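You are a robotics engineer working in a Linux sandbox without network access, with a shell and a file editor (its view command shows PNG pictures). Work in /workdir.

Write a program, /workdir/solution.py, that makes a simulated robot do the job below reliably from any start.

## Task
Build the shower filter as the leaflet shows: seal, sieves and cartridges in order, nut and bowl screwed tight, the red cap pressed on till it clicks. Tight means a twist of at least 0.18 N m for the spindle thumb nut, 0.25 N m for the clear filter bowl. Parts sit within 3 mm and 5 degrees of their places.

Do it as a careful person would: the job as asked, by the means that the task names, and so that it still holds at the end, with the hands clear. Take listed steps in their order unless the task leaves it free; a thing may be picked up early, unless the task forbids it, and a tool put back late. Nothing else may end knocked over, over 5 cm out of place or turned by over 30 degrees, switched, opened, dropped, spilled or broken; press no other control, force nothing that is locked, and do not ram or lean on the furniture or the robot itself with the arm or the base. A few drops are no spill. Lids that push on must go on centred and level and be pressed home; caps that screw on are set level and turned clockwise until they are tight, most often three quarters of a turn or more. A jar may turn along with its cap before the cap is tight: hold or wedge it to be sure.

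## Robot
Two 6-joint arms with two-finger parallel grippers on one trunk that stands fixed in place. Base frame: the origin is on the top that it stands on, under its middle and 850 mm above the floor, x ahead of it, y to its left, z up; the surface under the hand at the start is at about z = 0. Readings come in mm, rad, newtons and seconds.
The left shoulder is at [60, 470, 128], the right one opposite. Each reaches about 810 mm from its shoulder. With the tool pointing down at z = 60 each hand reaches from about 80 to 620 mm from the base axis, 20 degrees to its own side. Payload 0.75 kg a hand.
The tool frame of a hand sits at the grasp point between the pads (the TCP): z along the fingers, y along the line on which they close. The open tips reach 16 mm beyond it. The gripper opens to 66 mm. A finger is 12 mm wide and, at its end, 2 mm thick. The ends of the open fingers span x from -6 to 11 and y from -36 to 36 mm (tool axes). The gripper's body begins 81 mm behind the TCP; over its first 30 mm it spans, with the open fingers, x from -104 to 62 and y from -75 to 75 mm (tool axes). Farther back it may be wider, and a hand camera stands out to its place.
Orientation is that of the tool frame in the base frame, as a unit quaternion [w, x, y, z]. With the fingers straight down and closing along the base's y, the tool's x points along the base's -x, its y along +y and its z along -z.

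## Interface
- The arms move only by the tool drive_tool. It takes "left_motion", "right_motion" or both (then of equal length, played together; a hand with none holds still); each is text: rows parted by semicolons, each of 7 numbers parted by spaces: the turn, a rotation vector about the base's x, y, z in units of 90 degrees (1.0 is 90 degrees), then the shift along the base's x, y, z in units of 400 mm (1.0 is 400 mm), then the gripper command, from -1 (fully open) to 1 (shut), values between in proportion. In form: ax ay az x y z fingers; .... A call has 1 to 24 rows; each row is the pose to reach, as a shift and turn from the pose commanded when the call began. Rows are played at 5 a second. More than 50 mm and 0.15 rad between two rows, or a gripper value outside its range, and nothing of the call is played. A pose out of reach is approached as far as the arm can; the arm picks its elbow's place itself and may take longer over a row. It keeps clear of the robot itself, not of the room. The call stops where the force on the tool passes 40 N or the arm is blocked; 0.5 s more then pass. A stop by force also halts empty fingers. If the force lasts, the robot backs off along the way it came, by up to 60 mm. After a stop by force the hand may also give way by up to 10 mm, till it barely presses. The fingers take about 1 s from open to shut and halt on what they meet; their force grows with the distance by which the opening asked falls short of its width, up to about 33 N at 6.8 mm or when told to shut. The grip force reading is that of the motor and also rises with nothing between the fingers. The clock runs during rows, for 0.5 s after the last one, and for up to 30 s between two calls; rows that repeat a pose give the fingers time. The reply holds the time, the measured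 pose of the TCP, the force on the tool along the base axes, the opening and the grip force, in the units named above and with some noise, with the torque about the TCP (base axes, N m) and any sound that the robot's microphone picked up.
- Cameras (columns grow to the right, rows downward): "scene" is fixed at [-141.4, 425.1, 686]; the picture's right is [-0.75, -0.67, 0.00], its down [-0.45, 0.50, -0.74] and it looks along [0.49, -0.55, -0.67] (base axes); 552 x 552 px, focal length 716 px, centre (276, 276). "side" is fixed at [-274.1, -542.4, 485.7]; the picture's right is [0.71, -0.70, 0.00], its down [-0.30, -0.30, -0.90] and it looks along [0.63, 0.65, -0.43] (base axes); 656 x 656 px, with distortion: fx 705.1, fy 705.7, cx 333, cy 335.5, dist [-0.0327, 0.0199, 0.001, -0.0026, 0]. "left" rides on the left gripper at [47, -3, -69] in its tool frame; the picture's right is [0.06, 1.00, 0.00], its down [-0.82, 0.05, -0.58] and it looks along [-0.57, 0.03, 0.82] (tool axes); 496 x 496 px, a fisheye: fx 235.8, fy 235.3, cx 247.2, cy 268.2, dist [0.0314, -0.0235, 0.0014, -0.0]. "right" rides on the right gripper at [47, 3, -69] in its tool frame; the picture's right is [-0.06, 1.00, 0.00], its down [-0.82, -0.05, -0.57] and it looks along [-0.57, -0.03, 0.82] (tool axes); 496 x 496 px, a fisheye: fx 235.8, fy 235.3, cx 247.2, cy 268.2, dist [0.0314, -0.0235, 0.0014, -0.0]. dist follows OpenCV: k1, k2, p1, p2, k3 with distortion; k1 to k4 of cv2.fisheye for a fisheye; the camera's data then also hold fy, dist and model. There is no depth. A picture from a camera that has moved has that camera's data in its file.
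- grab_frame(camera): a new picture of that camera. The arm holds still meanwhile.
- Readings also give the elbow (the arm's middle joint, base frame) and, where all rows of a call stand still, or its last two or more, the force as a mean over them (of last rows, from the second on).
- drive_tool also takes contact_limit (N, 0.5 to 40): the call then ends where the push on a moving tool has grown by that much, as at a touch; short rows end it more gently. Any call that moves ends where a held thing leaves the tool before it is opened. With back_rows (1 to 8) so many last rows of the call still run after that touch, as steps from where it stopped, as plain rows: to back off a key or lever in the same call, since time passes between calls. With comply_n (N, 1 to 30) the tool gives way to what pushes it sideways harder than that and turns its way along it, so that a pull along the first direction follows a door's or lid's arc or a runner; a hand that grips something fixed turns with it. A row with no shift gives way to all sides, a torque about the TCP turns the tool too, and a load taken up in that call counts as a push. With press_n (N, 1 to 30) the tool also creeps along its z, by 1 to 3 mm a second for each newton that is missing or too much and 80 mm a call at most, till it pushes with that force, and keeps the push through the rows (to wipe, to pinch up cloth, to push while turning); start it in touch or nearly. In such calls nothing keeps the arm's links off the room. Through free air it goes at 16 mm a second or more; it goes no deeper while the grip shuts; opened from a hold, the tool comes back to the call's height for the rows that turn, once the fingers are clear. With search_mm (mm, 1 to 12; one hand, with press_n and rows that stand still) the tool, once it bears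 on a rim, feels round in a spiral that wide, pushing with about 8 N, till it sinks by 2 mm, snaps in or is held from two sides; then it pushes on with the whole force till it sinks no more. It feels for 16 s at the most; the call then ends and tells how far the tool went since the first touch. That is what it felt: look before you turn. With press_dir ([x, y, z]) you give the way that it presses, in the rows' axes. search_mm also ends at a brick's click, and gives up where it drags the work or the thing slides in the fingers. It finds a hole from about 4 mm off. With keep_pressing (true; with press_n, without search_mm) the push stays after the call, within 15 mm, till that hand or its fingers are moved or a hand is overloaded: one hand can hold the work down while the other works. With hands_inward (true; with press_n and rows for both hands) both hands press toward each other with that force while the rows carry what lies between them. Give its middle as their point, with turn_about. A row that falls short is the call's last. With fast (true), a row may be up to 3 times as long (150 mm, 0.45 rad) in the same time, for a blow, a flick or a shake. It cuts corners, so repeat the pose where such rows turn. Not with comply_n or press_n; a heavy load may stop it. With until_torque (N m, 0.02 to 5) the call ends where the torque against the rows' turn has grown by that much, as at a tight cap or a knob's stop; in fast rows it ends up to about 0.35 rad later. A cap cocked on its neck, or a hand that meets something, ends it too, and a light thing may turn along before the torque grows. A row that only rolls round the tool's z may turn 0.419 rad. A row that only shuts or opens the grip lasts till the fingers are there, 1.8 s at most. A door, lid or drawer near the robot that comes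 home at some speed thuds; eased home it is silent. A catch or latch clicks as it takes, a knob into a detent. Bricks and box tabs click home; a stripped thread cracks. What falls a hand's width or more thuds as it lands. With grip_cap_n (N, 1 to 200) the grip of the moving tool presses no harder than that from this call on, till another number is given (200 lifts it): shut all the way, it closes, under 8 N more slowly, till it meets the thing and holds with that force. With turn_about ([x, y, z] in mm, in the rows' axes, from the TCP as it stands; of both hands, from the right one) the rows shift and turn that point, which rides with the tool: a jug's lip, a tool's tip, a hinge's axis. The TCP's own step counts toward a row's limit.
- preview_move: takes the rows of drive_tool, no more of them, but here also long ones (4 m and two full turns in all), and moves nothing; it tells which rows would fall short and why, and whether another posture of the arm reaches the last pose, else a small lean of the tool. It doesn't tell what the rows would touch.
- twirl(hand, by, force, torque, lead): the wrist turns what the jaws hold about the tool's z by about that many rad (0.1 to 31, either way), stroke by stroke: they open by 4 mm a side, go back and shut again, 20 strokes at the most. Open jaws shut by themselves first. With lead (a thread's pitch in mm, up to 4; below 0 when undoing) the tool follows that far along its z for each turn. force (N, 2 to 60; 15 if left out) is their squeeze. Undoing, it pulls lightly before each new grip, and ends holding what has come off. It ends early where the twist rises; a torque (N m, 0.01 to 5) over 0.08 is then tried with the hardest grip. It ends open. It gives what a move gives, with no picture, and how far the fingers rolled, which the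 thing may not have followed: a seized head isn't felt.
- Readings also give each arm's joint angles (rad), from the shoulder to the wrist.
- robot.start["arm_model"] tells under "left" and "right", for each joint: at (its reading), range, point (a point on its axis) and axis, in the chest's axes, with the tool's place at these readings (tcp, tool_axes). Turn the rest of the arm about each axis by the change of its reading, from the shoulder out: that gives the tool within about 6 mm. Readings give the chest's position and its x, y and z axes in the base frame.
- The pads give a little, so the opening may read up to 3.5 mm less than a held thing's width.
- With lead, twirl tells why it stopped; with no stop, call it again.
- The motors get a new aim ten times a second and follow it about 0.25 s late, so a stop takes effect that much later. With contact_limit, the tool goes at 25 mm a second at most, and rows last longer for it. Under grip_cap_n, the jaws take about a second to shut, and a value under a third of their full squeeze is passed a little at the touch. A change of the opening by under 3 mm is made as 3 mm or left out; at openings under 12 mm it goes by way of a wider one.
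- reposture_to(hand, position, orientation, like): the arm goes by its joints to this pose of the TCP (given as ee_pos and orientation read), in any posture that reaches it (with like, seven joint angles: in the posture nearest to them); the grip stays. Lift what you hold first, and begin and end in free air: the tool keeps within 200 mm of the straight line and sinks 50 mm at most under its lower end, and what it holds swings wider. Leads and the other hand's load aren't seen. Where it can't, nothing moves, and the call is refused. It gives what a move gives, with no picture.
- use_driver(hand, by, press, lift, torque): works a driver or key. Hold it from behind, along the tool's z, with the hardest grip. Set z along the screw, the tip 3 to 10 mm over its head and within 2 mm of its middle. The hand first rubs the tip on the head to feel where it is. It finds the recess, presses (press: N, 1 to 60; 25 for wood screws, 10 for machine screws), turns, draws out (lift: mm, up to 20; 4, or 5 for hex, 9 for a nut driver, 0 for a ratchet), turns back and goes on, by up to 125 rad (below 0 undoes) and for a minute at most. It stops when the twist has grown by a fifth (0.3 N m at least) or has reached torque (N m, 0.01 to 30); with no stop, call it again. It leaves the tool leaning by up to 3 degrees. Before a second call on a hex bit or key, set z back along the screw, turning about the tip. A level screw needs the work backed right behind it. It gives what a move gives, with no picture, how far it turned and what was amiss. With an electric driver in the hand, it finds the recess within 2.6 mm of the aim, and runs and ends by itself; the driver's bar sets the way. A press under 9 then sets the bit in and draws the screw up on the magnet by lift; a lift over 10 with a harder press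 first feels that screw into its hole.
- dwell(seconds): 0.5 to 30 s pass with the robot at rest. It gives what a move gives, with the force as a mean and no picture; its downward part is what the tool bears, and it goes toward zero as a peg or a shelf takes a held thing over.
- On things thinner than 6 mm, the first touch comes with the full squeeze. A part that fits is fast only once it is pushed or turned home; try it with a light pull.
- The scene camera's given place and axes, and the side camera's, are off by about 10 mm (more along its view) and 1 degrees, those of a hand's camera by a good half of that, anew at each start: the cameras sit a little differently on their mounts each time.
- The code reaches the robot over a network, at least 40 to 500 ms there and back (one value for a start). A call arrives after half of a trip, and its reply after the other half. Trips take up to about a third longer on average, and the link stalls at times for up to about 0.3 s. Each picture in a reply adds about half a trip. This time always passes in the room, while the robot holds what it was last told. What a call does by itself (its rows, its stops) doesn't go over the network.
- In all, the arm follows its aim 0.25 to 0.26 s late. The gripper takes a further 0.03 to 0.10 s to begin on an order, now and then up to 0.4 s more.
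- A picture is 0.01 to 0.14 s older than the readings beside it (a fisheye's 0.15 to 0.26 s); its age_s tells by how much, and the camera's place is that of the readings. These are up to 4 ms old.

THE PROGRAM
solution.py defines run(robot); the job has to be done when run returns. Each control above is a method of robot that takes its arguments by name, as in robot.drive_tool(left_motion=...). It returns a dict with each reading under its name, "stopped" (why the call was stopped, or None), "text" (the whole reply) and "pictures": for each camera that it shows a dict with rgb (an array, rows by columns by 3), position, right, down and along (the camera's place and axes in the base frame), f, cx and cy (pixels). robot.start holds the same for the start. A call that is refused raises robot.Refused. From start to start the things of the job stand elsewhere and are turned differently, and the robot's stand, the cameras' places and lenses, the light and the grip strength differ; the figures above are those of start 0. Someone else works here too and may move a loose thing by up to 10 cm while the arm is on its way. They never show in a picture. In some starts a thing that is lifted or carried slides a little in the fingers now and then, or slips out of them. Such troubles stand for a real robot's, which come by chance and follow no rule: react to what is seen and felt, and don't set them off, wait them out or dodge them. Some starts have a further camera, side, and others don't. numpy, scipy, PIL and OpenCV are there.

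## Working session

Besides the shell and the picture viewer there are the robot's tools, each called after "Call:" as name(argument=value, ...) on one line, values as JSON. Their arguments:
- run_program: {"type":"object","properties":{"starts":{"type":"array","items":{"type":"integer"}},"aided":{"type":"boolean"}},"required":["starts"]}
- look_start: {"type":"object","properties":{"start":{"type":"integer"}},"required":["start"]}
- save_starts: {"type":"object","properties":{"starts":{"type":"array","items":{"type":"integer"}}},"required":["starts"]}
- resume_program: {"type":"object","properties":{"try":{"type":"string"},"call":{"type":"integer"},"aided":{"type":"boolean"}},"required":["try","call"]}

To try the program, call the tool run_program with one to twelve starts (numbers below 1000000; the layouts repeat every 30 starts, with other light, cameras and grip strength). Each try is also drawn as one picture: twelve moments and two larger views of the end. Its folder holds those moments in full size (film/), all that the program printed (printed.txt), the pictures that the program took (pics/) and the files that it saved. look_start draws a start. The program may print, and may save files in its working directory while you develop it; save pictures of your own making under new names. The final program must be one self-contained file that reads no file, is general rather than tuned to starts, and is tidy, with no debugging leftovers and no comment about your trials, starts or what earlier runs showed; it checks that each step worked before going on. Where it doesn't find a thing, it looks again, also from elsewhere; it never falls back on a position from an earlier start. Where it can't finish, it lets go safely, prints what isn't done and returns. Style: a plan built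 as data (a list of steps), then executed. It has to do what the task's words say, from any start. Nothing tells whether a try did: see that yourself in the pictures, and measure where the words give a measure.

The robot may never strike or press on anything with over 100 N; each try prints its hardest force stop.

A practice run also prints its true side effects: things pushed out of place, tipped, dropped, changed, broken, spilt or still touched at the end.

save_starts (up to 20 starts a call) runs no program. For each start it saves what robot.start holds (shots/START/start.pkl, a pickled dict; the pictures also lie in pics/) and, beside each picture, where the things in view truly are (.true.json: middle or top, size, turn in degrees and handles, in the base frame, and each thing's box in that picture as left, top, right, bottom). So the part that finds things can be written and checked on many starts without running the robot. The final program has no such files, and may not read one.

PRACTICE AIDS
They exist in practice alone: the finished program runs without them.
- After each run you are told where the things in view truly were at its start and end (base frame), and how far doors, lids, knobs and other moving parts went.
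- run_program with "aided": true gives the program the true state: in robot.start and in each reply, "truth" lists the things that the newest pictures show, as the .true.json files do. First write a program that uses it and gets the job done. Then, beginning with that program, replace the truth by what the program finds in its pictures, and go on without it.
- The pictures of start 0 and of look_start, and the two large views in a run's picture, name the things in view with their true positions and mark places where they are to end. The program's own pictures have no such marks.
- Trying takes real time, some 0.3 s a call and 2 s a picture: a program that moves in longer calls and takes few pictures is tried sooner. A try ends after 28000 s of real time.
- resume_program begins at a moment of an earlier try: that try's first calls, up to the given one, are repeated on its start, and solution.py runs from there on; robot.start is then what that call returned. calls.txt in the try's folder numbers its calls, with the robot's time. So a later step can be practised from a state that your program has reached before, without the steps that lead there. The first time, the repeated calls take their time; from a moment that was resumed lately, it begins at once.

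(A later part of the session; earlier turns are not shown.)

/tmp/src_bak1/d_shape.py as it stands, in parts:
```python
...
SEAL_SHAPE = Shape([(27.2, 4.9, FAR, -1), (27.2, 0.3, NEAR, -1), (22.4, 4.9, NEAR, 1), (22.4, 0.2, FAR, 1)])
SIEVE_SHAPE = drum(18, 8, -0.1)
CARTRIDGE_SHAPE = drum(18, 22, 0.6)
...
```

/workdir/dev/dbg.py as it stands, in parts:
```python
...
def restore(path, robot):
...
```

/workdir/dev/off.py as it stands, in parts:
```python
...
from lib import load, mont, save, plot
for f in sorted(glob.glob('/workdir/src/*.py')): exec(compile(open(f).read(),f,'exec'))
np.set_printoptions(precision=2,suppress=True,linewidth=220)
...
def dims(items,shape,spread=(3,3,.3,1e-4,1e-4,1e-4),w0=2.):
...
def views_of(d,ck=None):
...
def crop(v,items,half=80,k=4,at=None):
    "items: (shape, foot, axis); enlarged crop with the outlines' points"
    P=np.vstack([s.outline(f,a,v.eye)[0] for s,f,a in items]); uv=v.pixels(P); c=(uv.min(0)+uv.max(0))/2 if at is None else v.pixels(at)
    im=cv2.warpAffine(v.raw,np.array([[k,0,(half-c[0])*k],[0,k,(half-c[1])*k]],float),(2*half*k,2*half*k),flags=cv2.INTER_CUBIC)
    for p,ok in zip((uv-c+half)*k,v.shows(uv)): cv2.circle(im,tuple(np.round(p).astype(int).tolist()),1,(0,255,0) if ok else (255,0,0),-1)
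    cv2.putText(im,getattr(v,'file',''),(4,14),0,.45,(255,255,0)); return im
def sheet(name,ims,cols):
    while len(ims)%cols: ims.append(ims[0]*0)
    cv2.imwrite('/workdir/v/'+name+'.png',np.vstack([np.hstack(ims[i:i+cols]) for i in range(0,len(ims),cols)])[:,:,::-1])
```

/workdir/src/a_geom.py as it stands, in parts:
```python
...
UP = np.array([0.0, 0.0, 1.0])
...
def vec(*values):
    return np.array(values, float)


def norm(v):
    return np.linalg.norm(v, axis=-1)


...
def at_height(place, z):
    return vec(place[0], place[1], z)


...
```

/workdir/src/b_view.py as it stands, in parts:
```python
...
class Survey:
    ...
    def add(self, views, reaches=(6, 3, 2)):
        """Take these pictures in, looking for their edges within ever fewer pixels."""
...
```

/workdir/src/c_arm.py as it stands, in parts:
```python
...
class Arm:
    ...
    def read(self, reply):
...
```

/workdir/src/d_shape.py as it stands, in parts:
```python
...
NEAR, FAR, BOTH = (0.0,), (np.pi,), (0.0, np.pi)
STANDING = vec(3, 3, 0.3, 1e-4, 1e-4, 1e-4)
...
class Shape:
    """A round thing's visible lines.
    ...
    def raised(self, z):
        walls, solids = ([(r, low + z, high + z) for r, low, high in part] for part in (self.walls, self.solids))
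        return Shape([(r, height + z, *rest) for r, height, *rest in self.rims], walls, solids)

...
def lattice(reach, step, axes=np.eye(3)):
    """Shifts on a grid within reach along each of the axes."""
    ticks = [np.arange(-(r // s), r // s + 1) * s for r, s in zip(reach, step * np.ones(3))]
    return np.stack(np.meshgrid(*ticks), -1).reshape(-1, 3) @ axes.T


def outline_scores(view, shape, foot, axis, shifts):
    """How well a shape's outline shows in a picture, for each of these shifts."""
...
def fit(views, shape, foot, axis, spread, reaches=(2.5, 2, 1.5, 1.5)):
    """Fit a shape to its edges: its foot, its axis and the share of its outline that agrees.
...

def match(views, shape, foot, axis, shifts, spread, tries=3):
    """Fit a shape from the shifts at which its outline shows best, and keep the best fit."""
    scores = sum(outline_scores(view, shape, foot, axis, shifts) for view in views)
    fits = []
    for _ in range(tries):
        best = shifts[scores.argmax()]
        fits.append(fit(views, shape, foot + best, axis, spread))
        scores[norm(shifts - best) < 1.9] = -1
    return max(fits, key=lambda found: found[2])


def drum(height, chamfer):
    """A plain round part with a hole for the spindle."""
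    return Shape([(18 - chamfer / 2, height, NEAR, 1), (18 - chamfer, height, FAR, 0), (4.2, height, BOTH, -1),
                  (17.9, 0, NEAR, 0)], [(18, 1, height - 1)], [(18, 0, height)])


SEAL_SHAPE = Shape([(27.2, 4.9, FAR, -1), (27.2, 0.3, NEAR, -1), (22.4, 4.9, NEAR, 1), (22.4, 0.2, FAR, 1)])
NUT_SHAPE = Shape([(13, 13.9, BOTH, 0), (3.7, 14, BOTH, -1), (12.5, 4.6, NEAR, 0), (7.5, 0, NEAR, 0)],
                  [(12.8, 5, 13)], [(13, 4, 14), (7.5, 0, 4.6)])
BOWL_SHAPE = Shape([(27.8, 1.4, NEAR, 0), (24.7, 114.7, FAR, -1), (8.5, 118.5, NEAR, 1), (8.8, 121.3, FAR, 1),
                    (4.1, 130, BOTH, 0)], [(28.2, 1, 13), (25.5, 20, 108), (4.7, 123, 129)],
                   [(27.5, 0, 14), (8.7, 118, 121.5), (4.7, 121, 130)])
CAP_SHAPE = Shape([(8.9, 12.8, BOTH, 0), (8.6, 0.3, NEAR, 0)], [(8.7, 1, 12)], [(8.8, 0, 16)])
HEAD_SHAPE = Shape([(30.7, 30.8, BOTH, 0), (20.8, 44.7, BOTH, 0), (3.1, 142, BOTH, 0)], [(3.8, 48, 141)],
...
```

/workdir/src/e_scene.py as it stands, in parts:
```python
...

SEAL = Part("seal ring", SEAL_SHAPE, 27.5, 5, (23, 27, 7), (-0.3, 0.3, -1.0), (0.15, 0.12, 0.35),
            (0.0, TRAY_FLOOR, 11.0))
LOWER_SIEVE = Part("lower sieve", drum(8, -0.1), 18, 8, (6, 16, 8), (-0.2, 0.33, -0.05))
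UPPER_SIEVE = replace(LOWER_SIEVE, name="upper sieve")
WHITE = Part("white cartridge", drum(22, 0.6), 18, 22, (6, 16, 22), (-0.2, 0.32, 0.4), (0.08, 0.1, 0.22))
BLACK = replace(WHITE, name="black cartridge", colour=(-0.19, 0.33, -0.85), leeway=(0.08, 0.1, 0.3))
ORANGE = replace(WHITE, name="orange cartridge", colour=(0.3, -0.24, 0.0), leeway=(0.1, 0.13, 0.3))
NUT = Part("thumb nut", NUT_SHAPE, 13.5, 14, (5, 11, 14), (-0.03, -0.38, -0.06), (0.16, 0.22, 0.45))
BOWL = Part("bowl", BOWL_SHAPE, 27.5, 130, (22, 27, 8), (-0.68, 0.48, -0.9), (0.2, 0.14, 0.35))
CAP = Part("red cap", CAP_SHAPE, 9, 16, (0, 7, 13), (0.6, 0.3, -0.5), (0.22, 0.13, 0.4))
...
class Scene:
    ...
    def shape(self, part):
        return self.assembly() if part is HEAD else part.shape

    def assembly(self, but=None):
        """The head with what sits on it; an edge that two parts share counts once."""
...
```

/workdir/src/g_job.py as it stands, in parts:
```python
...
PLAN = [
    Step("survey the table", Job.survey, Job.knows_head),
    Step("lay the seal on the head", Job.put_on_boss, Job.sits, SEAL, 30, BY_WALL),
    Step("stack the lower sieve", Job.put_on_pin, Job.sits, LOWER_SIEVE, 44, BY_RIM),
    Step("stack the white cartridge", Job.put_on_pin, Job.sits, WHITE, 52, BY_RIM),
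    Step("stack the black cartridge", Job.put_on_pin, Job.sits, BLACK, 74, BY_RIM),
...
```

View /workdir/v/a.png

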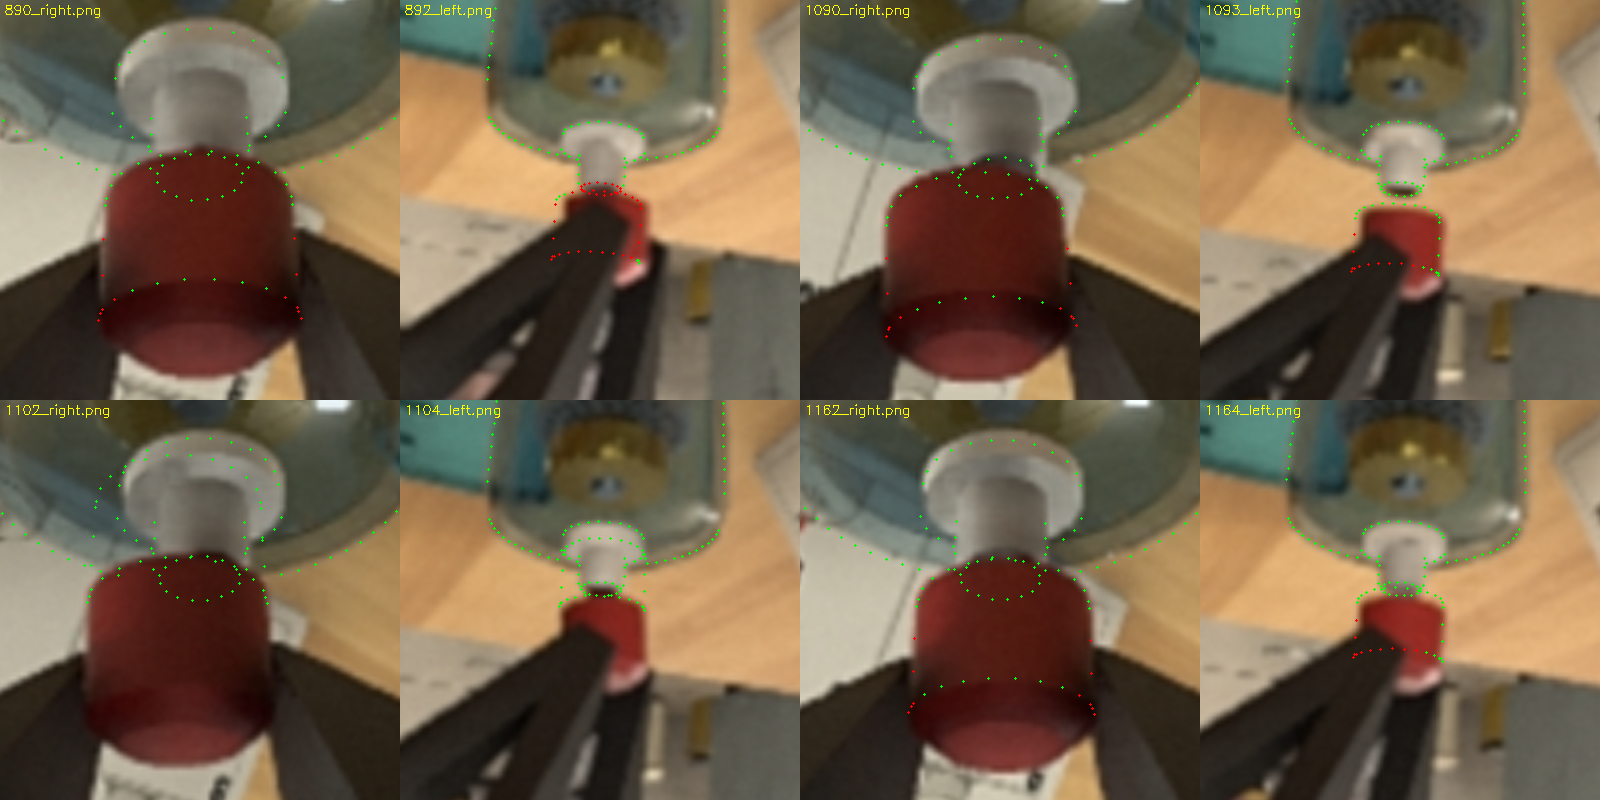

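```bash
cd /workdir/dev && cat > pairs.py <<'E'
from off import *
import os
KEY={SEAL:'seal',LOWER_SIEVE:'sieve',UPPER_SIEVE:'sieve',WHITE:'white',BLACK:'black',ORANGE:'orange',NUT:'nut',BOWL:'bowl',CAP:'cap'}
def pairs(d):
    "(step, scene, views, true part foot - true head) for every look at a held part over the head"
    j,V,L=views_of(d); cks={}
    for l in open(d+'/out.txt'):
        if l.startswith('CHECKPOINT'): cks[l.split()[1]]=int(l.split()[2])
    ends=sorted(cks.items(),key=lambda x:x[1])
    for a,b in zip(V,V[1:]):
        if b.call!=a.call+2 or a.arm is b.arm or a.opening>60 or not a.truth: continue
        k=sum(e<a.call for _,e in ends)
        if k>=len(PLAN) or not isinstance(PLAN[k].way,Grip): continue
        step=PLAN[k]; sc=restore(d+'/ck_%s.pkl'%ends[k-1][0],None).scene
        T=(a.truth or [])+(b.truth or []); h=[t for t in T if t['name']=='filter head']; 
        p=[t for t in T if KEY[step.part] in t['name'] and t['foot_top_z'][0]>40]
        if not h or not p: continue
        p=max(p,key=lambda t:t['centre'][2]); b.facing=a
        yield step,sc,[a,b],np.array(p['centre'])-at_height(h[0]['centre'],step.part.height/2),p['tilt']
E
cat > t2.py <<'E'
from pairs import *
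rng=np.random.default_rng(0); out=[]
SP=Shape([(3.1,142,BOTH,0)],[(3.8,118,141)],[(4.5,44,141)])
NI=Shape(BOWL_SHAPE.rims[2:],BOWL_SHAPE.walls[2:],BOWL_SHAPE.solids).raised(35)
for d in sys.argv[1:]:
  for step,sc,vs,rel,tilt in pairs(d):
    if step.part in (SEAL,BOWL) or rel[2]>sc.tallest+8: continue
    f0=sc.head+rel+rng.normal(0,.5,3)
    f,ax,sh=match(vs,step.part.shape,f0,UP,lattice((4,1,4),.6,vs[0].tool),[3,3,3,.08,.08,.08])
    cover=step.part.shape.cover().raised(f[2])
    h,_,s1=match(vs,sc.assembly()+cover,sc.head,UP,lattice((12,12,0),.8),STANDING*vec(1,1,3,1,1,1))
    pin=(NI if BOWL in sc.fitted else SP)+cover+sc.assembly().cover()
    h2,_,s2=match(vs,pin,h,UP,lattice((2.4,2.4,0),.4),[1,1,1,1e-4,1e-4,1e-4])
    c=f+(ax-UP)*step.part.height/2
    out.append((step.part.name,d[-8:],c-h-rel,c-h2-rel,sh,s1,s2)); 
    print('%-17s'%step.part.name,d[-8:],vs[0].call,c-h-rel,c-h2-rel,'%.2f %.2f %.2f'%(sh,s1,s2),'%.1f'%np.degrees(norm(ax-UP)),tilt)
for n in ('sieve','cartridge','nut','cap'):
    o=[x for x in out if n in x[0]]
    print(n,len(o),[np.sqrt(np.mean([x[k]**2 for x in o],0)) for k in (2,3)])
E
python3 t2.py ../runs/036_start{0,5,9,11} ../runs/035_start{0,9,10}
```

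```text
lower sieve       6_start0 152 [ 0.61 -0.01  0.45] [ 0.49 -0.32  0.45] 0.86 0.58 0.81 0.4 0
lower sieve       6_start0 165 [ 0.56 -0.17  0.22] [ 0.25 -0.17  0.22] 0.84 0.57 0.75 6.9 7
lower sieve       6_start0 173 [0.2  0.67 0.05] [0.11 0.51 0.05] 0.87 0.55 0.88 0.2 1
lower sieve       6_start0 178 [-0.1   1.33  0.69] [-0.24  1.12  0.69] 0.86 0.51 0.88 0.0 1
white cartridge   6_start0 224 [ 1.21 -0.51 -0.69] [ 0.95 -0.8  -0.69] 0.73 0.53 0.81 0.5 0
black cartridge   6_start0 262 [ 2.06 -1.22 -0.99] [ 1.76 -1.47 -0.6 ] 0.67 0.57 0.63 0.7 0
black cartridge   6_start0 272 [ 1.62 -1.52 -0.86] [ 1.37 -1.77 -0.86] 0.65 0.57 1.00 0.2 1
orange cartridge  6_start0 321 [ 0.63 -1.19 -0.49] [ 0.92 -1.84 -0.49] 0.70 0.49 0.94 0.2 0
orange cartridge  6_start0 326 [ 1.02 -1.6  -0.75] [ 1.08 -2.04 -0.75] 0.68 0.52 0.81 0.1 0
upper sieve       6_start0 371 [-0.43  0.79  0.42] [-0.43  0.6   0.42] 0.86 0.48 0.69 0.4 0
upper sieve       6_start0 381 [0.17 0.58 0.05] [-0.23  0.66  0.05] 0.87 0.48 0.88 1.8 1
thumb nut         6_start0 424 [0.27 0.44 0.15] [-0.38  1.62  0.03] 0.88 0.53 0.52 0.0 1
red cap           6_start0 876 [ 0.14  0.16 -0.69] [ 0.18  0.16 -0.23] 0.97 0.56 0.72 1.4 3
lower sieve       6_start5 125 [-0.62  0.77  0.66] [-0.57 -0.12  0.42] 0.85 0.57 0.47 0.4 0
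lower sieve       6_start5 135 [-0.08 -0.11  0.67] [-0.31 -0.7   0.67] 0.85 0.56 0.75 0.2 0
white cartridge   6_start5 178 [ 0.19 -0.08 -0.12] [ 0.26  0.13 -0.12] 0.70 0.56 0.62 0.3 0
white cartridge   6_start5 188 [ 1.21 -0.8   0.15] [ 0.69 -1.03  0.15] 0.69 0.60 0.56 0.1 0
white cartridge   6_start5 194 [ 0.52 -0.79  1.26] [ 0.56 -0.47  1.26] 0.53 0.59 0.75 0.1 0
white cartridge   6_start5 199 [ 0.59 -0.68  0.46] [ 0.41 -0.06  0.46] 0.69 0.58 0.54 1.1 1
black cartridge   6_start5 245 [-0.71 -1.4   0.04] [-0.35 -1.43  0.04] 0.73 0.54 0.50 0.3 0
black cartridge   6_start5 251 [-0.13 -1.17 -0.43] [ 0.06 -1.69 -0.43] 0.68 0.55 0.62 0.1 1
orange cartridge  6_start5 299 [0.3  0.49 0.34] [0.44 1.08 0.34] 0.79 0.51 0.81 0.1 0
upper sieve       6_start5 347 [0.94 1.07 0.52] [0.54 1.86 0.52] 0.80 0.53 0.62 0.1 0
upper sieve       6_start5 353 [-0.11  1.    0.62] [-0.51  1.17  0.62] 0.82 0.51 0.69 0.3 0
upper sieve       6_start5 361 [0.49 0.21 0.76] [0.05 0.23 0.76] 0.71 0.51 0.62 0.3 0
thumb nut         6_start5 401 [ 0.49 -0.17  0.93] [-1.38 -1.44  1.77] 0.83 0.60 0.55 0.5 1
red cap           6_start5 794 [-0.55 -0.17  0.71] [-0.24  0.46  0.84] 0.78 0.53 0.71 3.3 3
red cap           6_start5 802 [-0.32 -0.8   0.12] [-0.28 -0.08  0.42] 0.85 0.57 0.70 2.3 2
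red cap           6_start5 811 [-0.   -0.44  0.19] [ 0.08 -0.02  0.48] 0.88 0.55 0.83 2.7 1
red cap           6_start5 817 [-0.12 -0.56  0.26] [-0.29 -0.34  0.49] 0.75 0.54 0.57 1.3 3
lower sieve       6_start9 137 [-0.57 -0.34  1.01] [-0.98 -0.79  1.01] 0.77 0.48 0.75 0.7 0
lower sieve       6_start9 143 [-0.38 -1.27  0.05] [-0.86 -2.19  0.05] 0.72 0.49 0.62 0.5 0
white cartridge   6_start9 196 [ 0.3  -1.72  0.24] [ 0.11 -2.62  0.24] 0.63 0.51 0.75 0.2 1
white cartridge   6_start9 204 [-0.19 -1.75 -0.55] [-0.48 -2.54 -0.55] 0.70 0.52 0.75 0.1 1
black cartridge   6_start9 242 [ 0.21 -1.33 -0.51] [-0.05 -2.33 -0.63] 0.59 0.58 0.66 1.5 1
black cartridge   6_start9 254 [-0.04 -1.28 -0.42] [-0.27 -1.46 -0.42] 0.69 0.58 0.62 0.4 0
black cartridge   6_start9 261 [ 0.42 -1.8  -0.4 ] [ 0.62 -2.82 -0.39] 0.70 0.56 0.69 0.3 1
orange cartridge  6_start9 308 [-0.18 -1.45 -0.54] [ 0.04 -2.05 -0.54] 0.78 0.51 0.62 0.3 0
upper sieve       6_start9 343 [-0.24  0.87 -0.48] [ 0.36  1.29 -0.96] 0.80 0.48 0.57 2.0 1
upper sieve       6_start9 353 [0.37 0.23 0.09] [ 0.15 -0.52  0.09] 0.77 0.47 0.62 2.4 2
upper sieve       6_start9 360 [-0.71  0.63  0.41] [0.14 0.44 0.41] 0.82 0.46 0.50 0.3 0
thumb nut         6_start9 401 [-0.29 -0.48 -0.22] [-1.1  -0.14 -0.22] 0.63 0.47 0.57 0.4 2
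thumb nut         6_start9 407 [-1.44 -1.39  0.57] [-3.11  0.26  0.55] 0.69 0.48 0.54 0.8 1
thumb nut         6_start9 412 [-1.41 -1.68 -0.66] [-0.55 -0.58 -0.23] 0.64 0.51 0.71 0.7 2
thumb nut         6_start9 420 [ 0.18 -0.04 -0.1 ] [0.42 0.23 0.06] 0.62 0.49 0.74 2.9 2
thumb nut         6_start9 426 [ 1.15  0.78 -1.08] [ 2.53 -0.19 -0.28] 0.61 0.49 0.46 0.5 1
red cap           6_start9 805 [-2.47  0.6  -0.1 ] [-0.76 -0.82  0.14] 0.73 0.48 0.53 2.9 5
red cap           6_start9 813 [-0.85 -1.21  0.61] [-0.55 -0.8   0.92] 0.72 0.49 0.58 2.9 5
red cap           6_start9 818 [-0.53  2.94 -0.99] [ 1.37  1.39 -0.94] 0.68 0.50 0.76 2.7 2
red cap           6_start9 826 [-1.1   1.86 -1.22] [ 0.7   0.21 -0.96] 0.68 0.52 0.80 2.6 2
red cap           6_start9 834 [-2.54  0.41  0.82] [-0.68 -1.03  0.94] 0.76 0.49 0.63 0.3 2
red cap           6_start9 842 [-1.11 -1.06 -0.09] [-0.55 -0.84  0.47] 0.73 0.52 0.74 2.2 1
red cap           6_start9 847 [-0.87  2.64 -1.26] [ 1.29  1.43 -0.9 ] 0.62 0.50 0.65 3.6 1
red cap           6_start9 852 [-2.46  0.57  0.22] [-0.49 -0.69  0.4 ] 0.68 0.48 0.51 1.6 3
red cap           6_start9 860 [-2.46  0.85  0.34] [-0.53 -0.5   0.49] 0.78 0.49 0.60 0.2 2
red cap           6_start9 871 [-2.28  0.63  0.42] [-0.39 -0.81  0.49] 0.81 0.52 0.64 1.0 1
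red cap           6_start9 879 [-1.34  2.61 -0.98] [ 0.53  1.08 -0.88] 0.61 0.50 0.66 2.8 2
red cap           6_start9 887 [-2.39  0.98  0.07] [-0.48 -0.53  0.16] 0.74 0.50 0.67 1.3 1
red cap           6_start9 892 [-2.61  1.26 -0.34] [-0.9   0.25 -0.04] 0.69 0.49 0.50 0.3 3
red cap           6_start9 902 [-0.87  2.27 -0.67] [ 1.09  0.86 -0.45] 0.66 0.51 0.65 3.8 1
red cap           6_start9 907 [-2.03  0.84  0.32] [-1.04 -0.61  0.33] 0.82 0.52 0.68 1.7 1
red cap           6_start9 915 [-1.71  1.09 -0.59] [ 0.23 -0.24 -0.32] 0.63 0.49 0.58 0.7 2
red cap           6_start9 925 [-2.49  1.4   0.11] [-0.77  0.07  0.37] 0.62 0.47 0.57 1.0 1
red cap           6_start9 933 [-2.54  0.69  0.53] [-0.75 -0.56  0.75] 0.83 0.47 0.66 1.0 2
red cap           6_start9 943 [-2.25  0.34  0.56] [-0.07 -0.85  0.86] 0.64 0.49 0.52 1.6 1
red cap           6_start9 948 [ 0.83  4.37 -2.88] [ 2.94  3.11 -2.52] 0.38 0.49 0.60 4.0 0
red cap           6_start9 1002 [ 0.24  0.06 -0.64] [ 1.14  0.7  -0.22] 0.61 0.52 0.61 2.5 1
red cap           6_start9 1008 [-2.44  0.62  0.34] [-0.45 -0.69  0.24] 0.78 0.50 0.57 2.1 4
red cap           6_start9 1016 [-1.99  1.19  0.28] [-0.27 -0.32  0.26] 0.62 0.49 0.60 0.7 2
red cap           6_start9 1023 [-0.41 -0.72 -0.21] [ 0.2  -0.06 -0.07] 0.72 0.48 0.70 3.6 5
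red cap           6_start9 1034 [-2.87  0.35  0.54] [-0.67 -0.91  0.52] 0.55 0.49 0.55 3.9 3
red cap           6_start9 1093 [-2.71  1.15  0.54] [-0.63 -0.13  0.53] 0.66 0.49 0.56 1.5 3
lower sieve       _start11 124 [-0.53  0.74  1.1 ] [-0.88  0.28  1.1 ] 0.80 0.53 0.81 0.3 0
lower sieve       _start11 129 [-0.58  0.    0.84] [-0.98 -0.27  0.84] 0.74 0.54 0.62 0.4 1
white cartridge   _start11 175 [-0.11 -0.95 -0.43] [-0.22 -1.42 -0.43] 0.67 0.56 0.88 0.3 1
white cartridge   _start11 182 [ 0.22 -1.4   0.01] [ 0.16 -1.74  0.01] 0.70 0.53 0.88 0.2 0
white cartridge   _start11 191 [ 0.11 -1.06 -0.56] [ 0.02 -1.39 -0.56] 0.70 0.57 0.62 0.3 0
black cartridge   _start11 227 [ 0.95 -1.92 -1.  ] [ 1.49 -3.2  -1.57] 0.68 0.62 0.68 1.0 0
black cartridge   _start11 241 [ 0.34 -1.96 -0.49] [ 2.39 -0.8  -0.49] 0.66 0.65 0.65 0.1 1
orange cartridge  _start11 288 [ 0.45 -1.2   0.1 ] [ 1.02 -0.98  0.11] 0.73 0.56 0.81 0.3 1
upper sieve       _start11 333 [ 0.11 -0.12  0.16] [ 0.15 -0.63  0.16] 0.80 0.48 0.69 1.3 1
thumb nut         _start11 372 [-0.16 -0.62 -0.31] [ 1.11  1.41 -0.31] 0.77 0.54 0.50 0.2 1
red cap           _start11 777 [-0.4   0.3  -0.56] [-0.48  0.25 -0.09] 1.00 0.58 0.83 1.6 2
lower sieve       5_start0 209 [0.26 0.09 1.13] [-0.04  0.33  1.32] 0.85 0.49 0.77 0.4 0
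lower sieve       5_start0 214 [0.58 0.15 0.91] [0.47 0.28 0.92] 0.85 0.47 0.77 0.2 1
white cartridge   5_start0 259 [ 1.38 -0.1  -0.39] [ 1.44 -0.02 -0.39] 0.83 0.50 0.88 0.2 0
black cartridge   5_start0 308 [ 2.01 -1.79 -0.63] [ 2.43 -1.87 -0.63] 0.66 0.52 0.70 0.4 0
orange cartridge  5_start0 354 [ 0.4  -0.6  -0.68] [ 0.43 -0.97 -0.68] 0.72 0.46 0.75 0.2 0
upper sieve       5_start0 397 [-0.07  0.67  0.06] [-0.08 -0.01  0.06] 0.83 0.51 0.62 0.5 0
thumb nut         5_start0 444 [ 0.26  0.11 -0.19] [ 1.43 -0.45 -0.36] 0.81 0.53 0.44 0.8 1
red cap           5_start0 834 [-0.25 -0.24  0.04] [-0.17 -0.4   0.47] 0.92 0.57 0.81 1.8 2
lower sieve       5_start9 213 [ 0.36 -1.    1.25] [-0.09 -1.48  1.26] 0.73 0.51 0.69 0.2 0
lower sieve       5_start9 221 [-0.19  0.24  1.16] [-0.59 -0.05  1.16] 0.75 0.56 0.62 0.7 1
lower sieve       5_start9 228 [-0.09  0.21  0.53] [0.07 0.7  0.53] 0.76 0.57 0.69 0.1 0
white cartridge   5_start9 275 [-0.38 -0.99  1.32] [-0.45 -1.02  1.32] 0.55 0.48 0.67 0.4 0
white cartridge   5_start9 283 [-0.09 -0.56  0.08] [-0.32 -0.92  0.08] 0.69 0.51 0.67 0.3 1
black cartridge   5_start9 321 [-0.5  -1.73  0.18] [-0.55 -1.84  0.42] 0.74 0.54 0.57 1.1 1
black cartridge   5_start9 334 [-0.48 -1.83  0.1 ] [-0.44 -1.98  0.1 ] 0.73 0.56 0.69 0.5 1
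orange cartridge  5_start9 378 [-0.13 -1.36  0.39] [-0.26 -1.76  0.39] 0.71 0.52 0.69 0.5 1
upper sieve       5_start9 428 [-0.22  0.13 -0.21] [-1.91 -1.82 -0.21] 0.69 0.48 0.81 0.5 0
upper sieve       5_start9 437 [-0.49  1.12  0.15] [0.29 1.77 0.15] 0.72 0.48 0.41 0.5 0
upper sieve       5_start9 442 [-0.1   0.54 -0.22] [-2.24 -1.7  -0.22] 0.71 0.49 0.61 0.2 1
thumb nut         5_start9 484 [-1.1   0.6   0.02] [-0.44 -1.85  0.68] 0.61 0.49 0.55 0.4 1
lower sieve       _start10 121 [-0.25  0.03  0.48] [-0.37 -0.17  0.48] 0.83 0.60 0.81 0.4 0
white cartridge   _start10 168 [-0.07 -1.22  0.1 ] [ 0.09 -1.48  0.1 ] 0.68 0.63 0.75 0.3 1
black cartridge   _start10 204 [ 0.12 -0.63  0.32] [ 0.37 -1.49 -0.3 ] 0.78 0.62 0.44 0.8 1
black cartridge   _start10 213 [ 0.26 -1.48 -0.01] [ 0.03 -1.41 -0.01] 0.70 0.62 0.75 0.2 0
orange cartridge  _start10 257 [-0.08 -1.5   0.37] [-0.31 -1.29  0.38] 0.70 0.59 0.75 0.2 0
upper sieve       _start10 298 [-0.3  -0.02  0.02] [-0.27  0.57  0.03] 0.76 0.60 0.69 0.2 1
thumb nut         _start10 341 [-0.53 -0.65 -0.03] [ 1.07 -0.92 -0.03] 0.74 0.64 0.73 0.4 1
thumb nut         _start10 346 [-0.59 -0.31  0.69] [-2.28 -2.36  0.69] 0.78 0.66 0.33 0.3 1
red cap           _start10 718 [-1.83 -1.44  0.65] [-1.7  -1.04  0.89] 0.85 0.55 0.75 0.8 3
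red cap           _start10 724 [ 0.09 -0.38 -1.05] [ 0.27  0.16 -0.61] 0.78 0.55 0.93 4.1 2
red cap           _start10 732 [-1.14 -1.59  0.58] [-1.07 -1.    0.99] 0.86 0.56 0.81 0.2 3
red cap           _start10 739 [-0.64 -0.97  0.02] [-0.34 -0.69  0.18] 0.95 0.57 0.72 0.5 3
sieve 30 [array([0.42, 0.65, 0.63]), array([0.7 , 0.98, 0.66])]
cartridge 36 [array([0.76, 1.3 , 0.56]), array([0.88, 1.65, 0.59])]
nut 12 [array([0.8 , 0.77, 0.54]), array([1.57, 1.2 , 0.63])]
cap 37 [array([1.69, 1.4 , 0.75]), array([0.85, 0.85, 0.71])]
```

```bash
cd /workdir/dev && cat > t3.py <<'E'
from pairs import *
ims=[]; seen=set(); items={WHITE:[],BLACK:[],ORANGE:[]}
for d in sys.argv[1:]:
  for step,sc,vs,rel,tilt in pairs(d):
    if step.part not in items or rel[2]>sc.tallest+8: continue
    f,ax,sh=match(vs,step.part.shape,sc.head+rel,UP,lattice((4,1,4),.6,vs[0].tool),[3,3,3,.08,.08,.08])
    items[step.part].append((vs,f,ax))
    if (d,step.part) not in seen and len(ims)<6:
        seen.add((d,step.part))
        ims+=[crop(vs[0],[(step.part.shape,f,ax)],75,3),crop(vs[1],[(step.part.shape,f,ax)],45,5)]
sheet('a',ims[::2]+ims[1::2],3)
for p,it in items.items():
    print(p.name); sh,x=dims(it[:8],p.shape,(3,3,3,.05,.05,.05)); print(x.mean(0))
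E
python3 t3.py ../runs/036_start{0,11,9}
```

```text
white cartridge
 rims [(17.2, 21.5), (16.9, 22.6), (4.4, 22.0), (17.7, -0.1)] walls [17.4] agree [0.86, 0.69, 0.93, 0.67, 0.4]
[-0.21  0.44 -0.02  0.02  0.01  0.  ]
black cartridge
 rims [(17.1, 21.7), (16.8, 22.1), (4.3, 22.0), (17.5, 0.6)] walls [17.5] agree [0.56, 0.88, 0.95, 0.85, 0.74]
[-0.73  1.75  0.66  0.01  0.   -0.  ]
orange cartridge
 rims [(17.1, 21.5), (16.6, 22.4), (4.3, 22.0), (17.3, 0.2)] walls [17.5] agree [0.73, 0.78, 0.97, 0.9, 0.82]
[-0.83  1.62  0.46  0.02  0.01 -0.  ]
```

View /workdir/v/a.png

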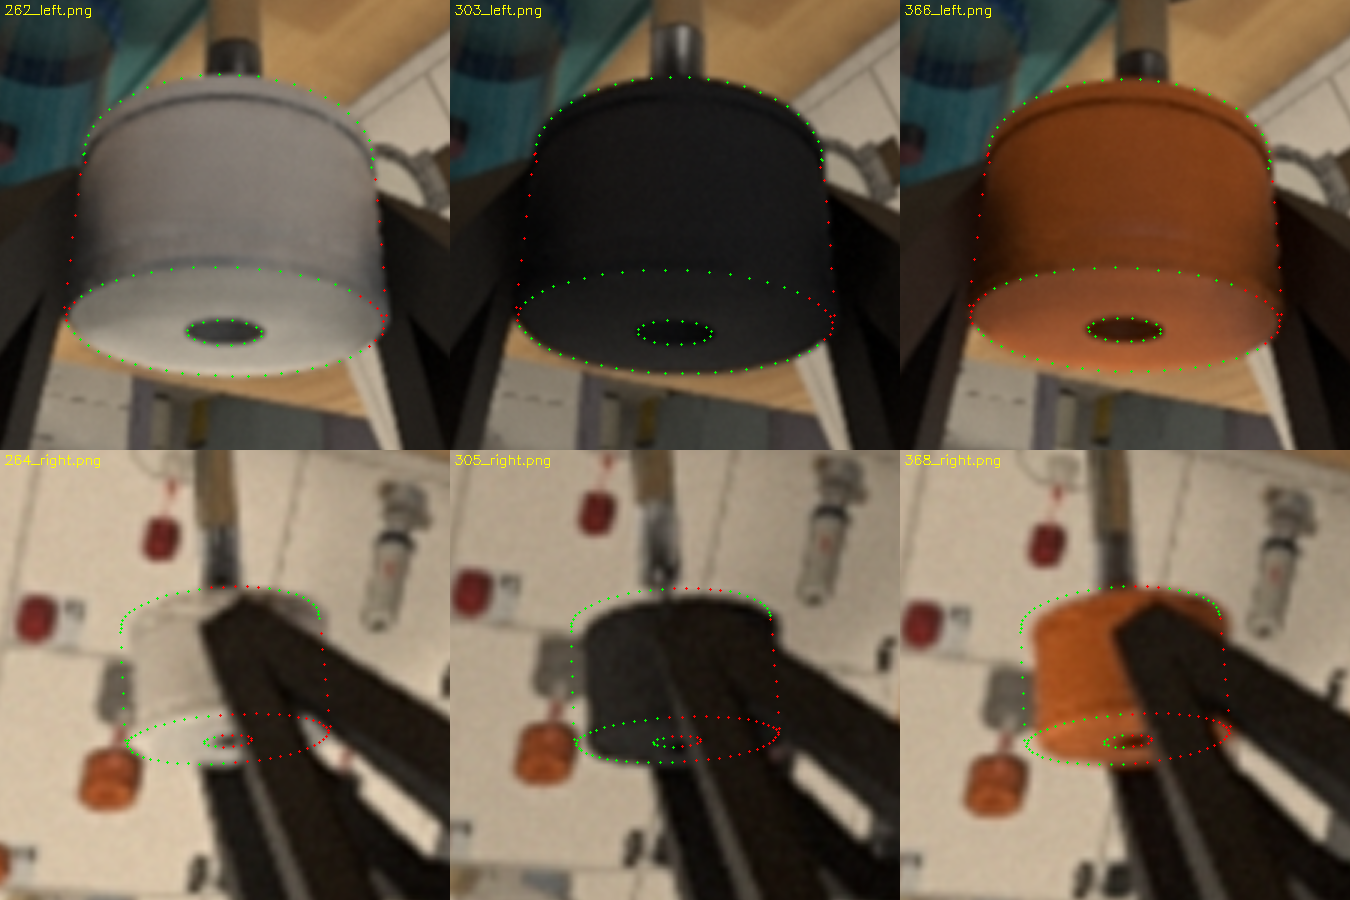

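```bash
cd /workdir && python3 - <<'E'
def sub(f,a,b,n=1):
    s=open(f).read(); assert s.count(a)>=1,(f,a); s=s.replace(a,b) if n==0 else s.replace(a,b,n); open(f,'w').write(s)
s=open('src/d_shape.py').read(); i=s.index('def drum('); k=s.index('SEAL_SHAPE')
s=s[:i]+'''SIEVE_SHAPE = Shape([(18.05, 8, NEAR, 1), (18.1, 8, FAR, 0), (4.2, 8, BOTH, -1), (17.9, 0, NEAR, 0)],
                    [(18, 1, 7)], [(18, 0, 8)])
CARTRIDGE_SHAPE = Shape([(17.1, 21.6, NEAR, 1), (16.75, 22.3, FAR, 0), (4.3, 22, BOTH, -1), (17.4, 0.2, NEAR, 0)],
                        [(17.5, 1, 21)], [(17.5, 0, 22)])
'''+s[k:]
s=s.replace("CAP_SHAPE = Shape([(8.9, 12.8, BOTH, 0), (8.6, 0.3, NEAR, 0)],","CAP_SHAPE = Shape([(8.9, 12.8, NEAR, 0), (5.6, 16, FAR, 0), (8.6, 0.3, NEAR, 0)],")
open('src/d_shape.py','w').write(s)
sub('src/e_scene.py','drum(8, -0.1)','SIEVE_SHAPE'); sub('src/e_scene.py','drum(22, 0.6), 18,','CARTRIDGE_SHAPE, 17.5,')
E
cd dev; cat > t3.py <<'E'
from pairs import *
ims=[]; items={}
for d in sys.argv[1:]:
  for step,sc,vs,rel,tilt in pairs(d):
    if rel[2]>sc.tallest+8 or (step.part is CAP and 'start9' in d and vs[0].call<1000): continue
    f,ax,sh=fit(vs,step.part.shape,sc.head+rel,UP,[3,3,3,.08,.08,.08])
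    items.setdefault(step.part.name.split()[-1],[]).append((step.part,vs,f,ax,sh))
for p,it in items.items():
    print(p,len(it),np.mean([x[4] for x in it])); sh,x=dims([x[1:4] for x in it[::max(1,len(it)//10)]],it[0][0].shape,(3,3,3,.05,.05,.05)); print(x.mean(0))
    if p in('cap','nut'):
      for P,vs,f,ax,_ in (it[0],it[-1]): ims+=[crop(vs[0],[(P.shape,f,ax)],50,4),crop(vs[1],[(P.shape,f,ax)],25,8)]
sheet('a',ims,4)
E
python3 t3.py ../runs/036_start{0,5,11,9} ../runs/035_start{0,10}
```

```text
ring 18 0.5920827869786458
 rims [(27.5, 4.8), (27.1, 0.2), (22.5, 4.9), (23.3, 0.3)] walls [] agree [0.76, 0.66, 0.51, 0.79]
[-0.01  0.03 -0.13  0.    0.01  0.  ]
sieve 24 0.6445202940195175
 rims [(17.7, 7.8), (17.8, 8.2), (4.2, 8.1), (17.8, -0.1)] walls [17.8] agree [0.53, 0.69, 0.75, 0.75, 0.8]
[ 0.02 -0.1   0.02 -0.01 -0.   -0.  ]
cartridge 31 0.6853405745626101
 rims [(17.1, 21.4), (16.4, 22.6), (4.4, 22.0), (17.4, 0.1)] walls [17.5] agree [0.69, 0.73, 0.94, 0.77, 0.76]
[-0.06 -0.03  0.1   0.01  0.01  0.  ]
nut 11 0.6341157844008282
 rims [(12.6, 13.8), (3.9, 13.9), (12.7, 5.0), (7.6, -0.0)] walls [13.5] agree [0.77, 0.83, 0.71, 0.82, 0.49]
[-0.21  0.18  0.31  0.02 -0.01  0.  ]
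bowl 20 0.6127738927743344
 rims [(27.9, 1.4), (24.4, 115.1), (8.5, 118.2), (8.4, 121.4), (3.8, 129.7)] walls [28.1, 25.7, 4.7] agree [0.66, 0.74, 0.85, 0.75, 0.71, 0.72, 0.72, 0.71]
[-0.   -0.09 -0.05 -0.    0.   -0.  ]
cap 17 0.7746143393723446
 rims [(8.8, 13.1), (6.1, 15.7), (8.6, 0.3)] walls [8.7] agree [0.78, 0.85, 0.78, 0.77]
[ 0.15  0.1  -0.02  0.01 -0.02 -0.  ]
```

View /workdir/v/a.png

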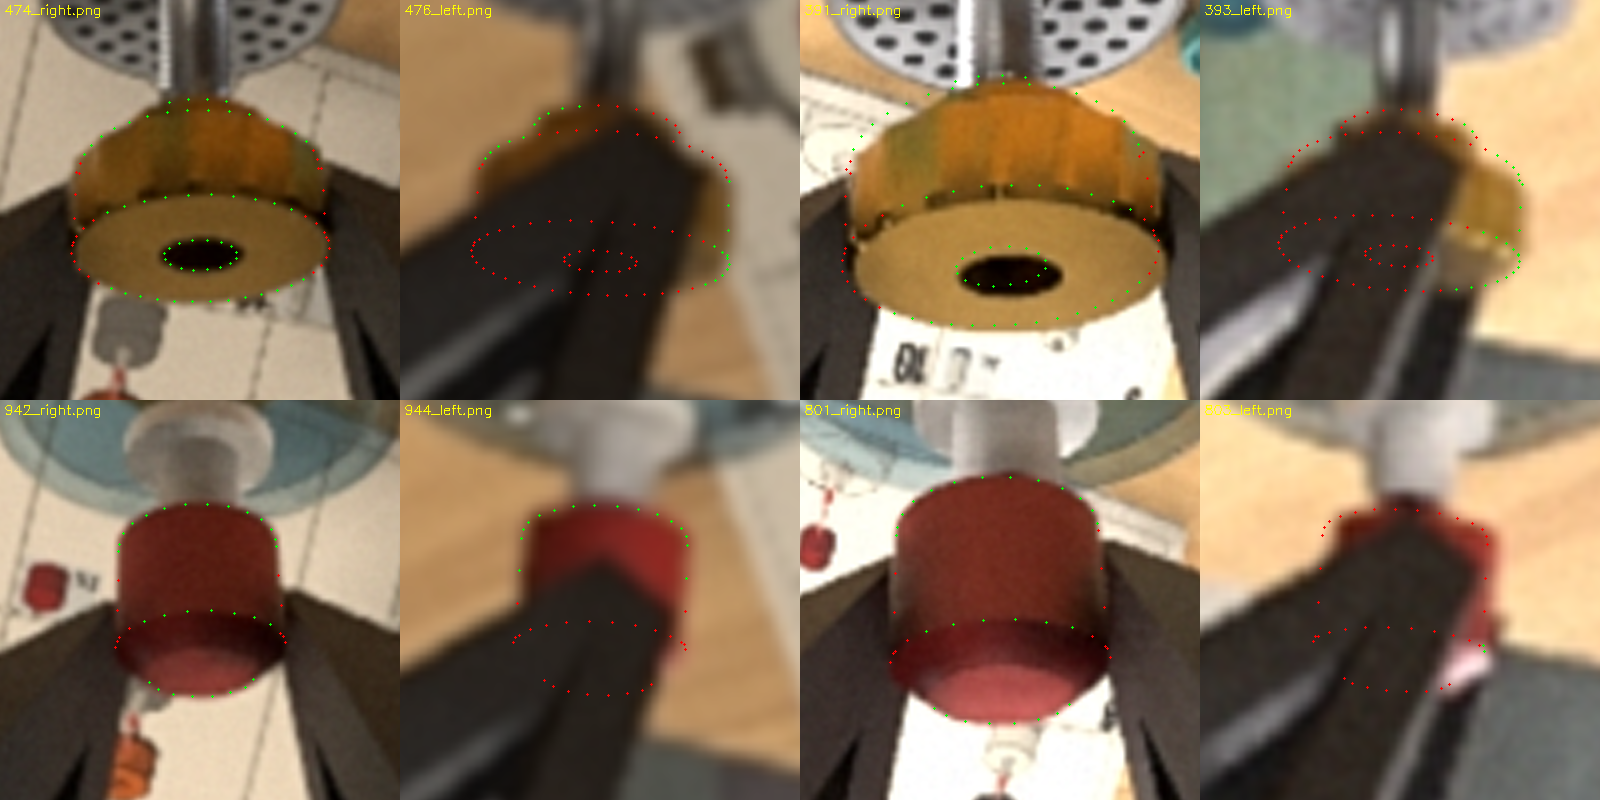

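```bash
cd /workdir && cat > dev/ed.py <<'E'
def sub(f,a,b,n=1):
    f='/workdir/src/'+{'a':'a_geom','b':'b_view','c':'c_arm','d':'d_shape','e':'e_scene','f':'f_cell','g':'g_job'}[f]+'.py'
    s=open(f).read(); assert s.count(a)>=1,(f,a); assert n==0 or s.count(a)==1,('several',f,a); open(f,'w').write(s.replace(a,b))
def between(f,a,b,new):
    f='/workdir/src/'+{'a':'a_geom','b':'b_view','c':'c_arm','d':'d_shape','e':'e_scene','f':'f_cell','g':'g_job'}[f]+'.py'
    s=open(f).read(); i=s.index(a); k=s.index(b,i) if b else len(s); open(f,'w').write(s[:i]+new+s[k:])
E
cd dev && python3 - <<'E'
from ed import *
sub('d',"[(18.05, 8, NEAR, 1), (18.1, 8, FAR, 0), (4.2, 8, BOTH, -1), (17.9, 0, NEAR, 0)],\n                    [(18, 1, 7)]","[(17.9, 8, NEAR, 1), (17.95, 8, FAR, 0), (4.2, 8, BOTH, -1), (17.85, 0, NEAR, 0)],\n                    [(17.9, 1, 7)]")
sub('d',"(17.1, 21.6, NEAR, 1), (16.75, 22.3, FAR, 0), (4.3, 22, BOTH, -1), (17.4, 0.2, NEAR, 0)","(17.1, 21.5, NEAR, 1), (16.6, 22.4, FAR, 0), (4.3, 22, BOTH, -1), (17.4, 0.1, NEAR, 0)")
sub('d',"(8.9, 12.8, NEAR, 0), (5.6, 16, FAR, 0), (8.6, 0.3, NEAR, 0)], [(8.7, 1, 12)], [(8.8, 0, 16)])","(8.8, 13, NEAR, 0), (6, 15.8, FAR, 0), (8.6, 0.3, NEAR, 0)], [(8.7, 1, 12)], [(8.8, 0, 13)])")
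sub('d',"(13, 13.9, BOTH, 0), (3.7, 14, BOTH, -1), (12.5, 4.6, NEAR, 0), (7.5, 0, NEAR, 0)","(12.8, 13.9, BOTH, 0), (3.8, 14, BOTH, -1), (12.6, 4.8, NEAR, 0), (7.5, 0, NEAR, 0)")
sub('d',"[(12.8, 5, 13)]","[(13, 5, 13)]")
between('d','BOWL_SHAPE =','CAP_SHAPE =','''NIPPLE_SHAPE = Shape([(8.5, 118.4, NEAR, 1), (8.6, 121.3, FAR, 1), (4, 129.9, BOTH, 0)], [(4.7, 123, 129)],
                     [(8.7, 118, 121.5), (4.7, 121, 130)])
BOWL_SHAPE = NIPPLE_SHAPE + Shape([(27.8, 1.4, NEAR, 0), (24.6, 114.9, FAR, -1)], [(28.2, 1, 13), (25.6, 20, 108)],
                                  [(27.5, 0, 14)])
''')
between('d','def match(','SIEVE_SHAPE','''def match(views, shape, foot, axis, shifts, spread, tries=3):
    """Fit a shape from the shifts at which its outline shows best; a fit far from foot has to be clearly better."""
    scores = sum(outline_scores(view, shape, foot, axis, shifts) for view in views)
    fits = []
    for reach in [1.5] + [np.inf] * tries:
        best = shifts[np.where(norm(shifts) < reach, scores, -2).argmax()]
        fits.append(fit(views, shape, foot + best, axis, spread))
        scores[norm(shifts - best) < 1.3] = -1
    return max(fits, key=lambda found: found[2] - 0.012 * min(norm(found[0] - foot), 10))


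''')
E
sed -i 's/NI=Shape.*/NI=NIPPLE_SHAPE.raised(35)/' t2.py; python3 t2.py ../runs/036_start{0,5,9,11} ../runs/035_start{0,9,10} > /tmp/t2.txt; tail -4 /tmp/t2.txt; grep "cap\|nut" /tmp/t2.txt | awk 'NR%2==0'
```

```text
sieve 30 [array([0.47, 0.54, 0.68]), array([0.51, 0.69, 0.68])]
cartridge 36 [array([0.58, 0.94, 0.39]), array([0.62, 1.17, 0.44])]
nut 12 [array([0.47, 0.47, 0.47]), array([1.19, 1.12, 0.6 ])]
cap 37 [array([0.92, 0.62, 0.73]), array([0.64, 0.53, 0.46])]
red cap           6_start0 876 [-0.06  0.04 -0.33] [ 0.19  0.13 -0.31] 0.96 0.60 0.70 1.3 3
red cap           6_start5 794 [-0.48 -0.17  0.7 ] [-0.47 -0.    0.62] 0.90 0.55 0.73 2.5 3
red cap           6_start5 811 [-0.06 -0.49  0.52] [-0.03 -0.12  0.48] 0.90 0.57 0.86 1.2 1
thumb nut         6_start9 401 [-0.06  0.03 -0.36] [-0.9   0.33 -0.36] 0.72 0.45 0.57 0.8 2
thumb nut         6_start9 412 [-0.86 -0.75 -0.3 ] [-0.36 -0.15 -0.44] 0.67 0.48 0.70 0.9 2
thumb nut         6_start9 426 [-0.15 -0.73 -0.21] [ 2.17 -0.56 -0.38] 0.68 0.47 0.56 0.6 1
red cap           6_start9 813 [-0.28  0.07 -0.56] [ 0.65  0.24 -0.11] 0.64 0.51 0.57 2.7 5
red cap           6_start9 826 [-0.33 -0.68 -0.74] [ 0.02 -0.52 -0.37] 0.84 0.50 0.74 0.3 2
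red cap           6_start9 842 [-0.01  0.41 -1.45] [ 0.8   0.49 -0.8 ] 0.67 0.53 0.80 3.0 1
red cap           6_start9 852 [-2.03  0.88 -0.2 ] [-0.11 -0.3  -0.21] 0.77 0.47 0.58 0.8 3
red cap           6_start9 871 [-1.18 -0.25 -0.62] [ 0.09 -0.4  -0.1 ] 0.78 0.48 0.61 1.3 1
red cap           6_start9 887 [-0.29 -0.32 -0.71] [ 0.13 -0.02 -0.46] 0.78 0.48 0.62 1.3 1
red cap           6_start9 902 [-0.16  0.62 -0.87] [ 0.98  0.68 -0.28] 0.73 0.49 0.72 1.5 1
red cap           6_start9 915 [-1.21  1.46 -0.89] [ 0.78  0.19 -0.83] 0.63 0.47 0.61 0.6 2
red cap           6_start9 933 [-1.31 -0.16 -0.51] [-0.12  0.08 -0.03] 0.79 0.47 0.62 0.6 2
red cap           6_start9 948 [-0.29  0.2   0.04] [ 1.63 -1.1   0.12] 0.37 0.46 0.61 1.2 0
red cap           6_start9 1008 [-1.43 -0.67 -0.62] [-0.1  -0.42 -0.28] 0.73 0.49 0.64 2.2 4
red cap           6_start9 1023 [-0.65  0.05 -0.69] [ 0.41  0.11 -0.45] 0.70 0.49 0.69 3.7 5
red cap           6_start9 1093 [-0.64  0.95 -1.33] [ 0.7   1.18 -0.9 ] 0.62 0.48 0.62 0.7 3
red cap           _start11 777 [-0.2   0.4  -0.45] [-0.7   0.23 -0.02] 1.00 0.53 0.86 0.2 2
red cap           5_start0 834 [-0.13 -0.25  0.19] [-0.39 -0.53  0.56] 0.94 0.58 0.79 0.4 2
thumb nut         _start10 341 [-0.5  -0.25  0.23] [ 0.91 -0.7   0.23] 0.82 0.61 0.60 0.5 1
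red cap           _start10 718 [-0.9  -0.72 -0.02] [-0.88 -0.52  0.09] 0.90 0.60 0.78 0.9 3
red cap           _start10 732 [-0.49 -1.02  0.26] [-0.55 -0.7   0.45] 0.90 0.58 0.91 0.7 3
nut 12 [array([0.47, 0.47, 0.47]), array([1.19, 1.12, 0.6 ])]
```

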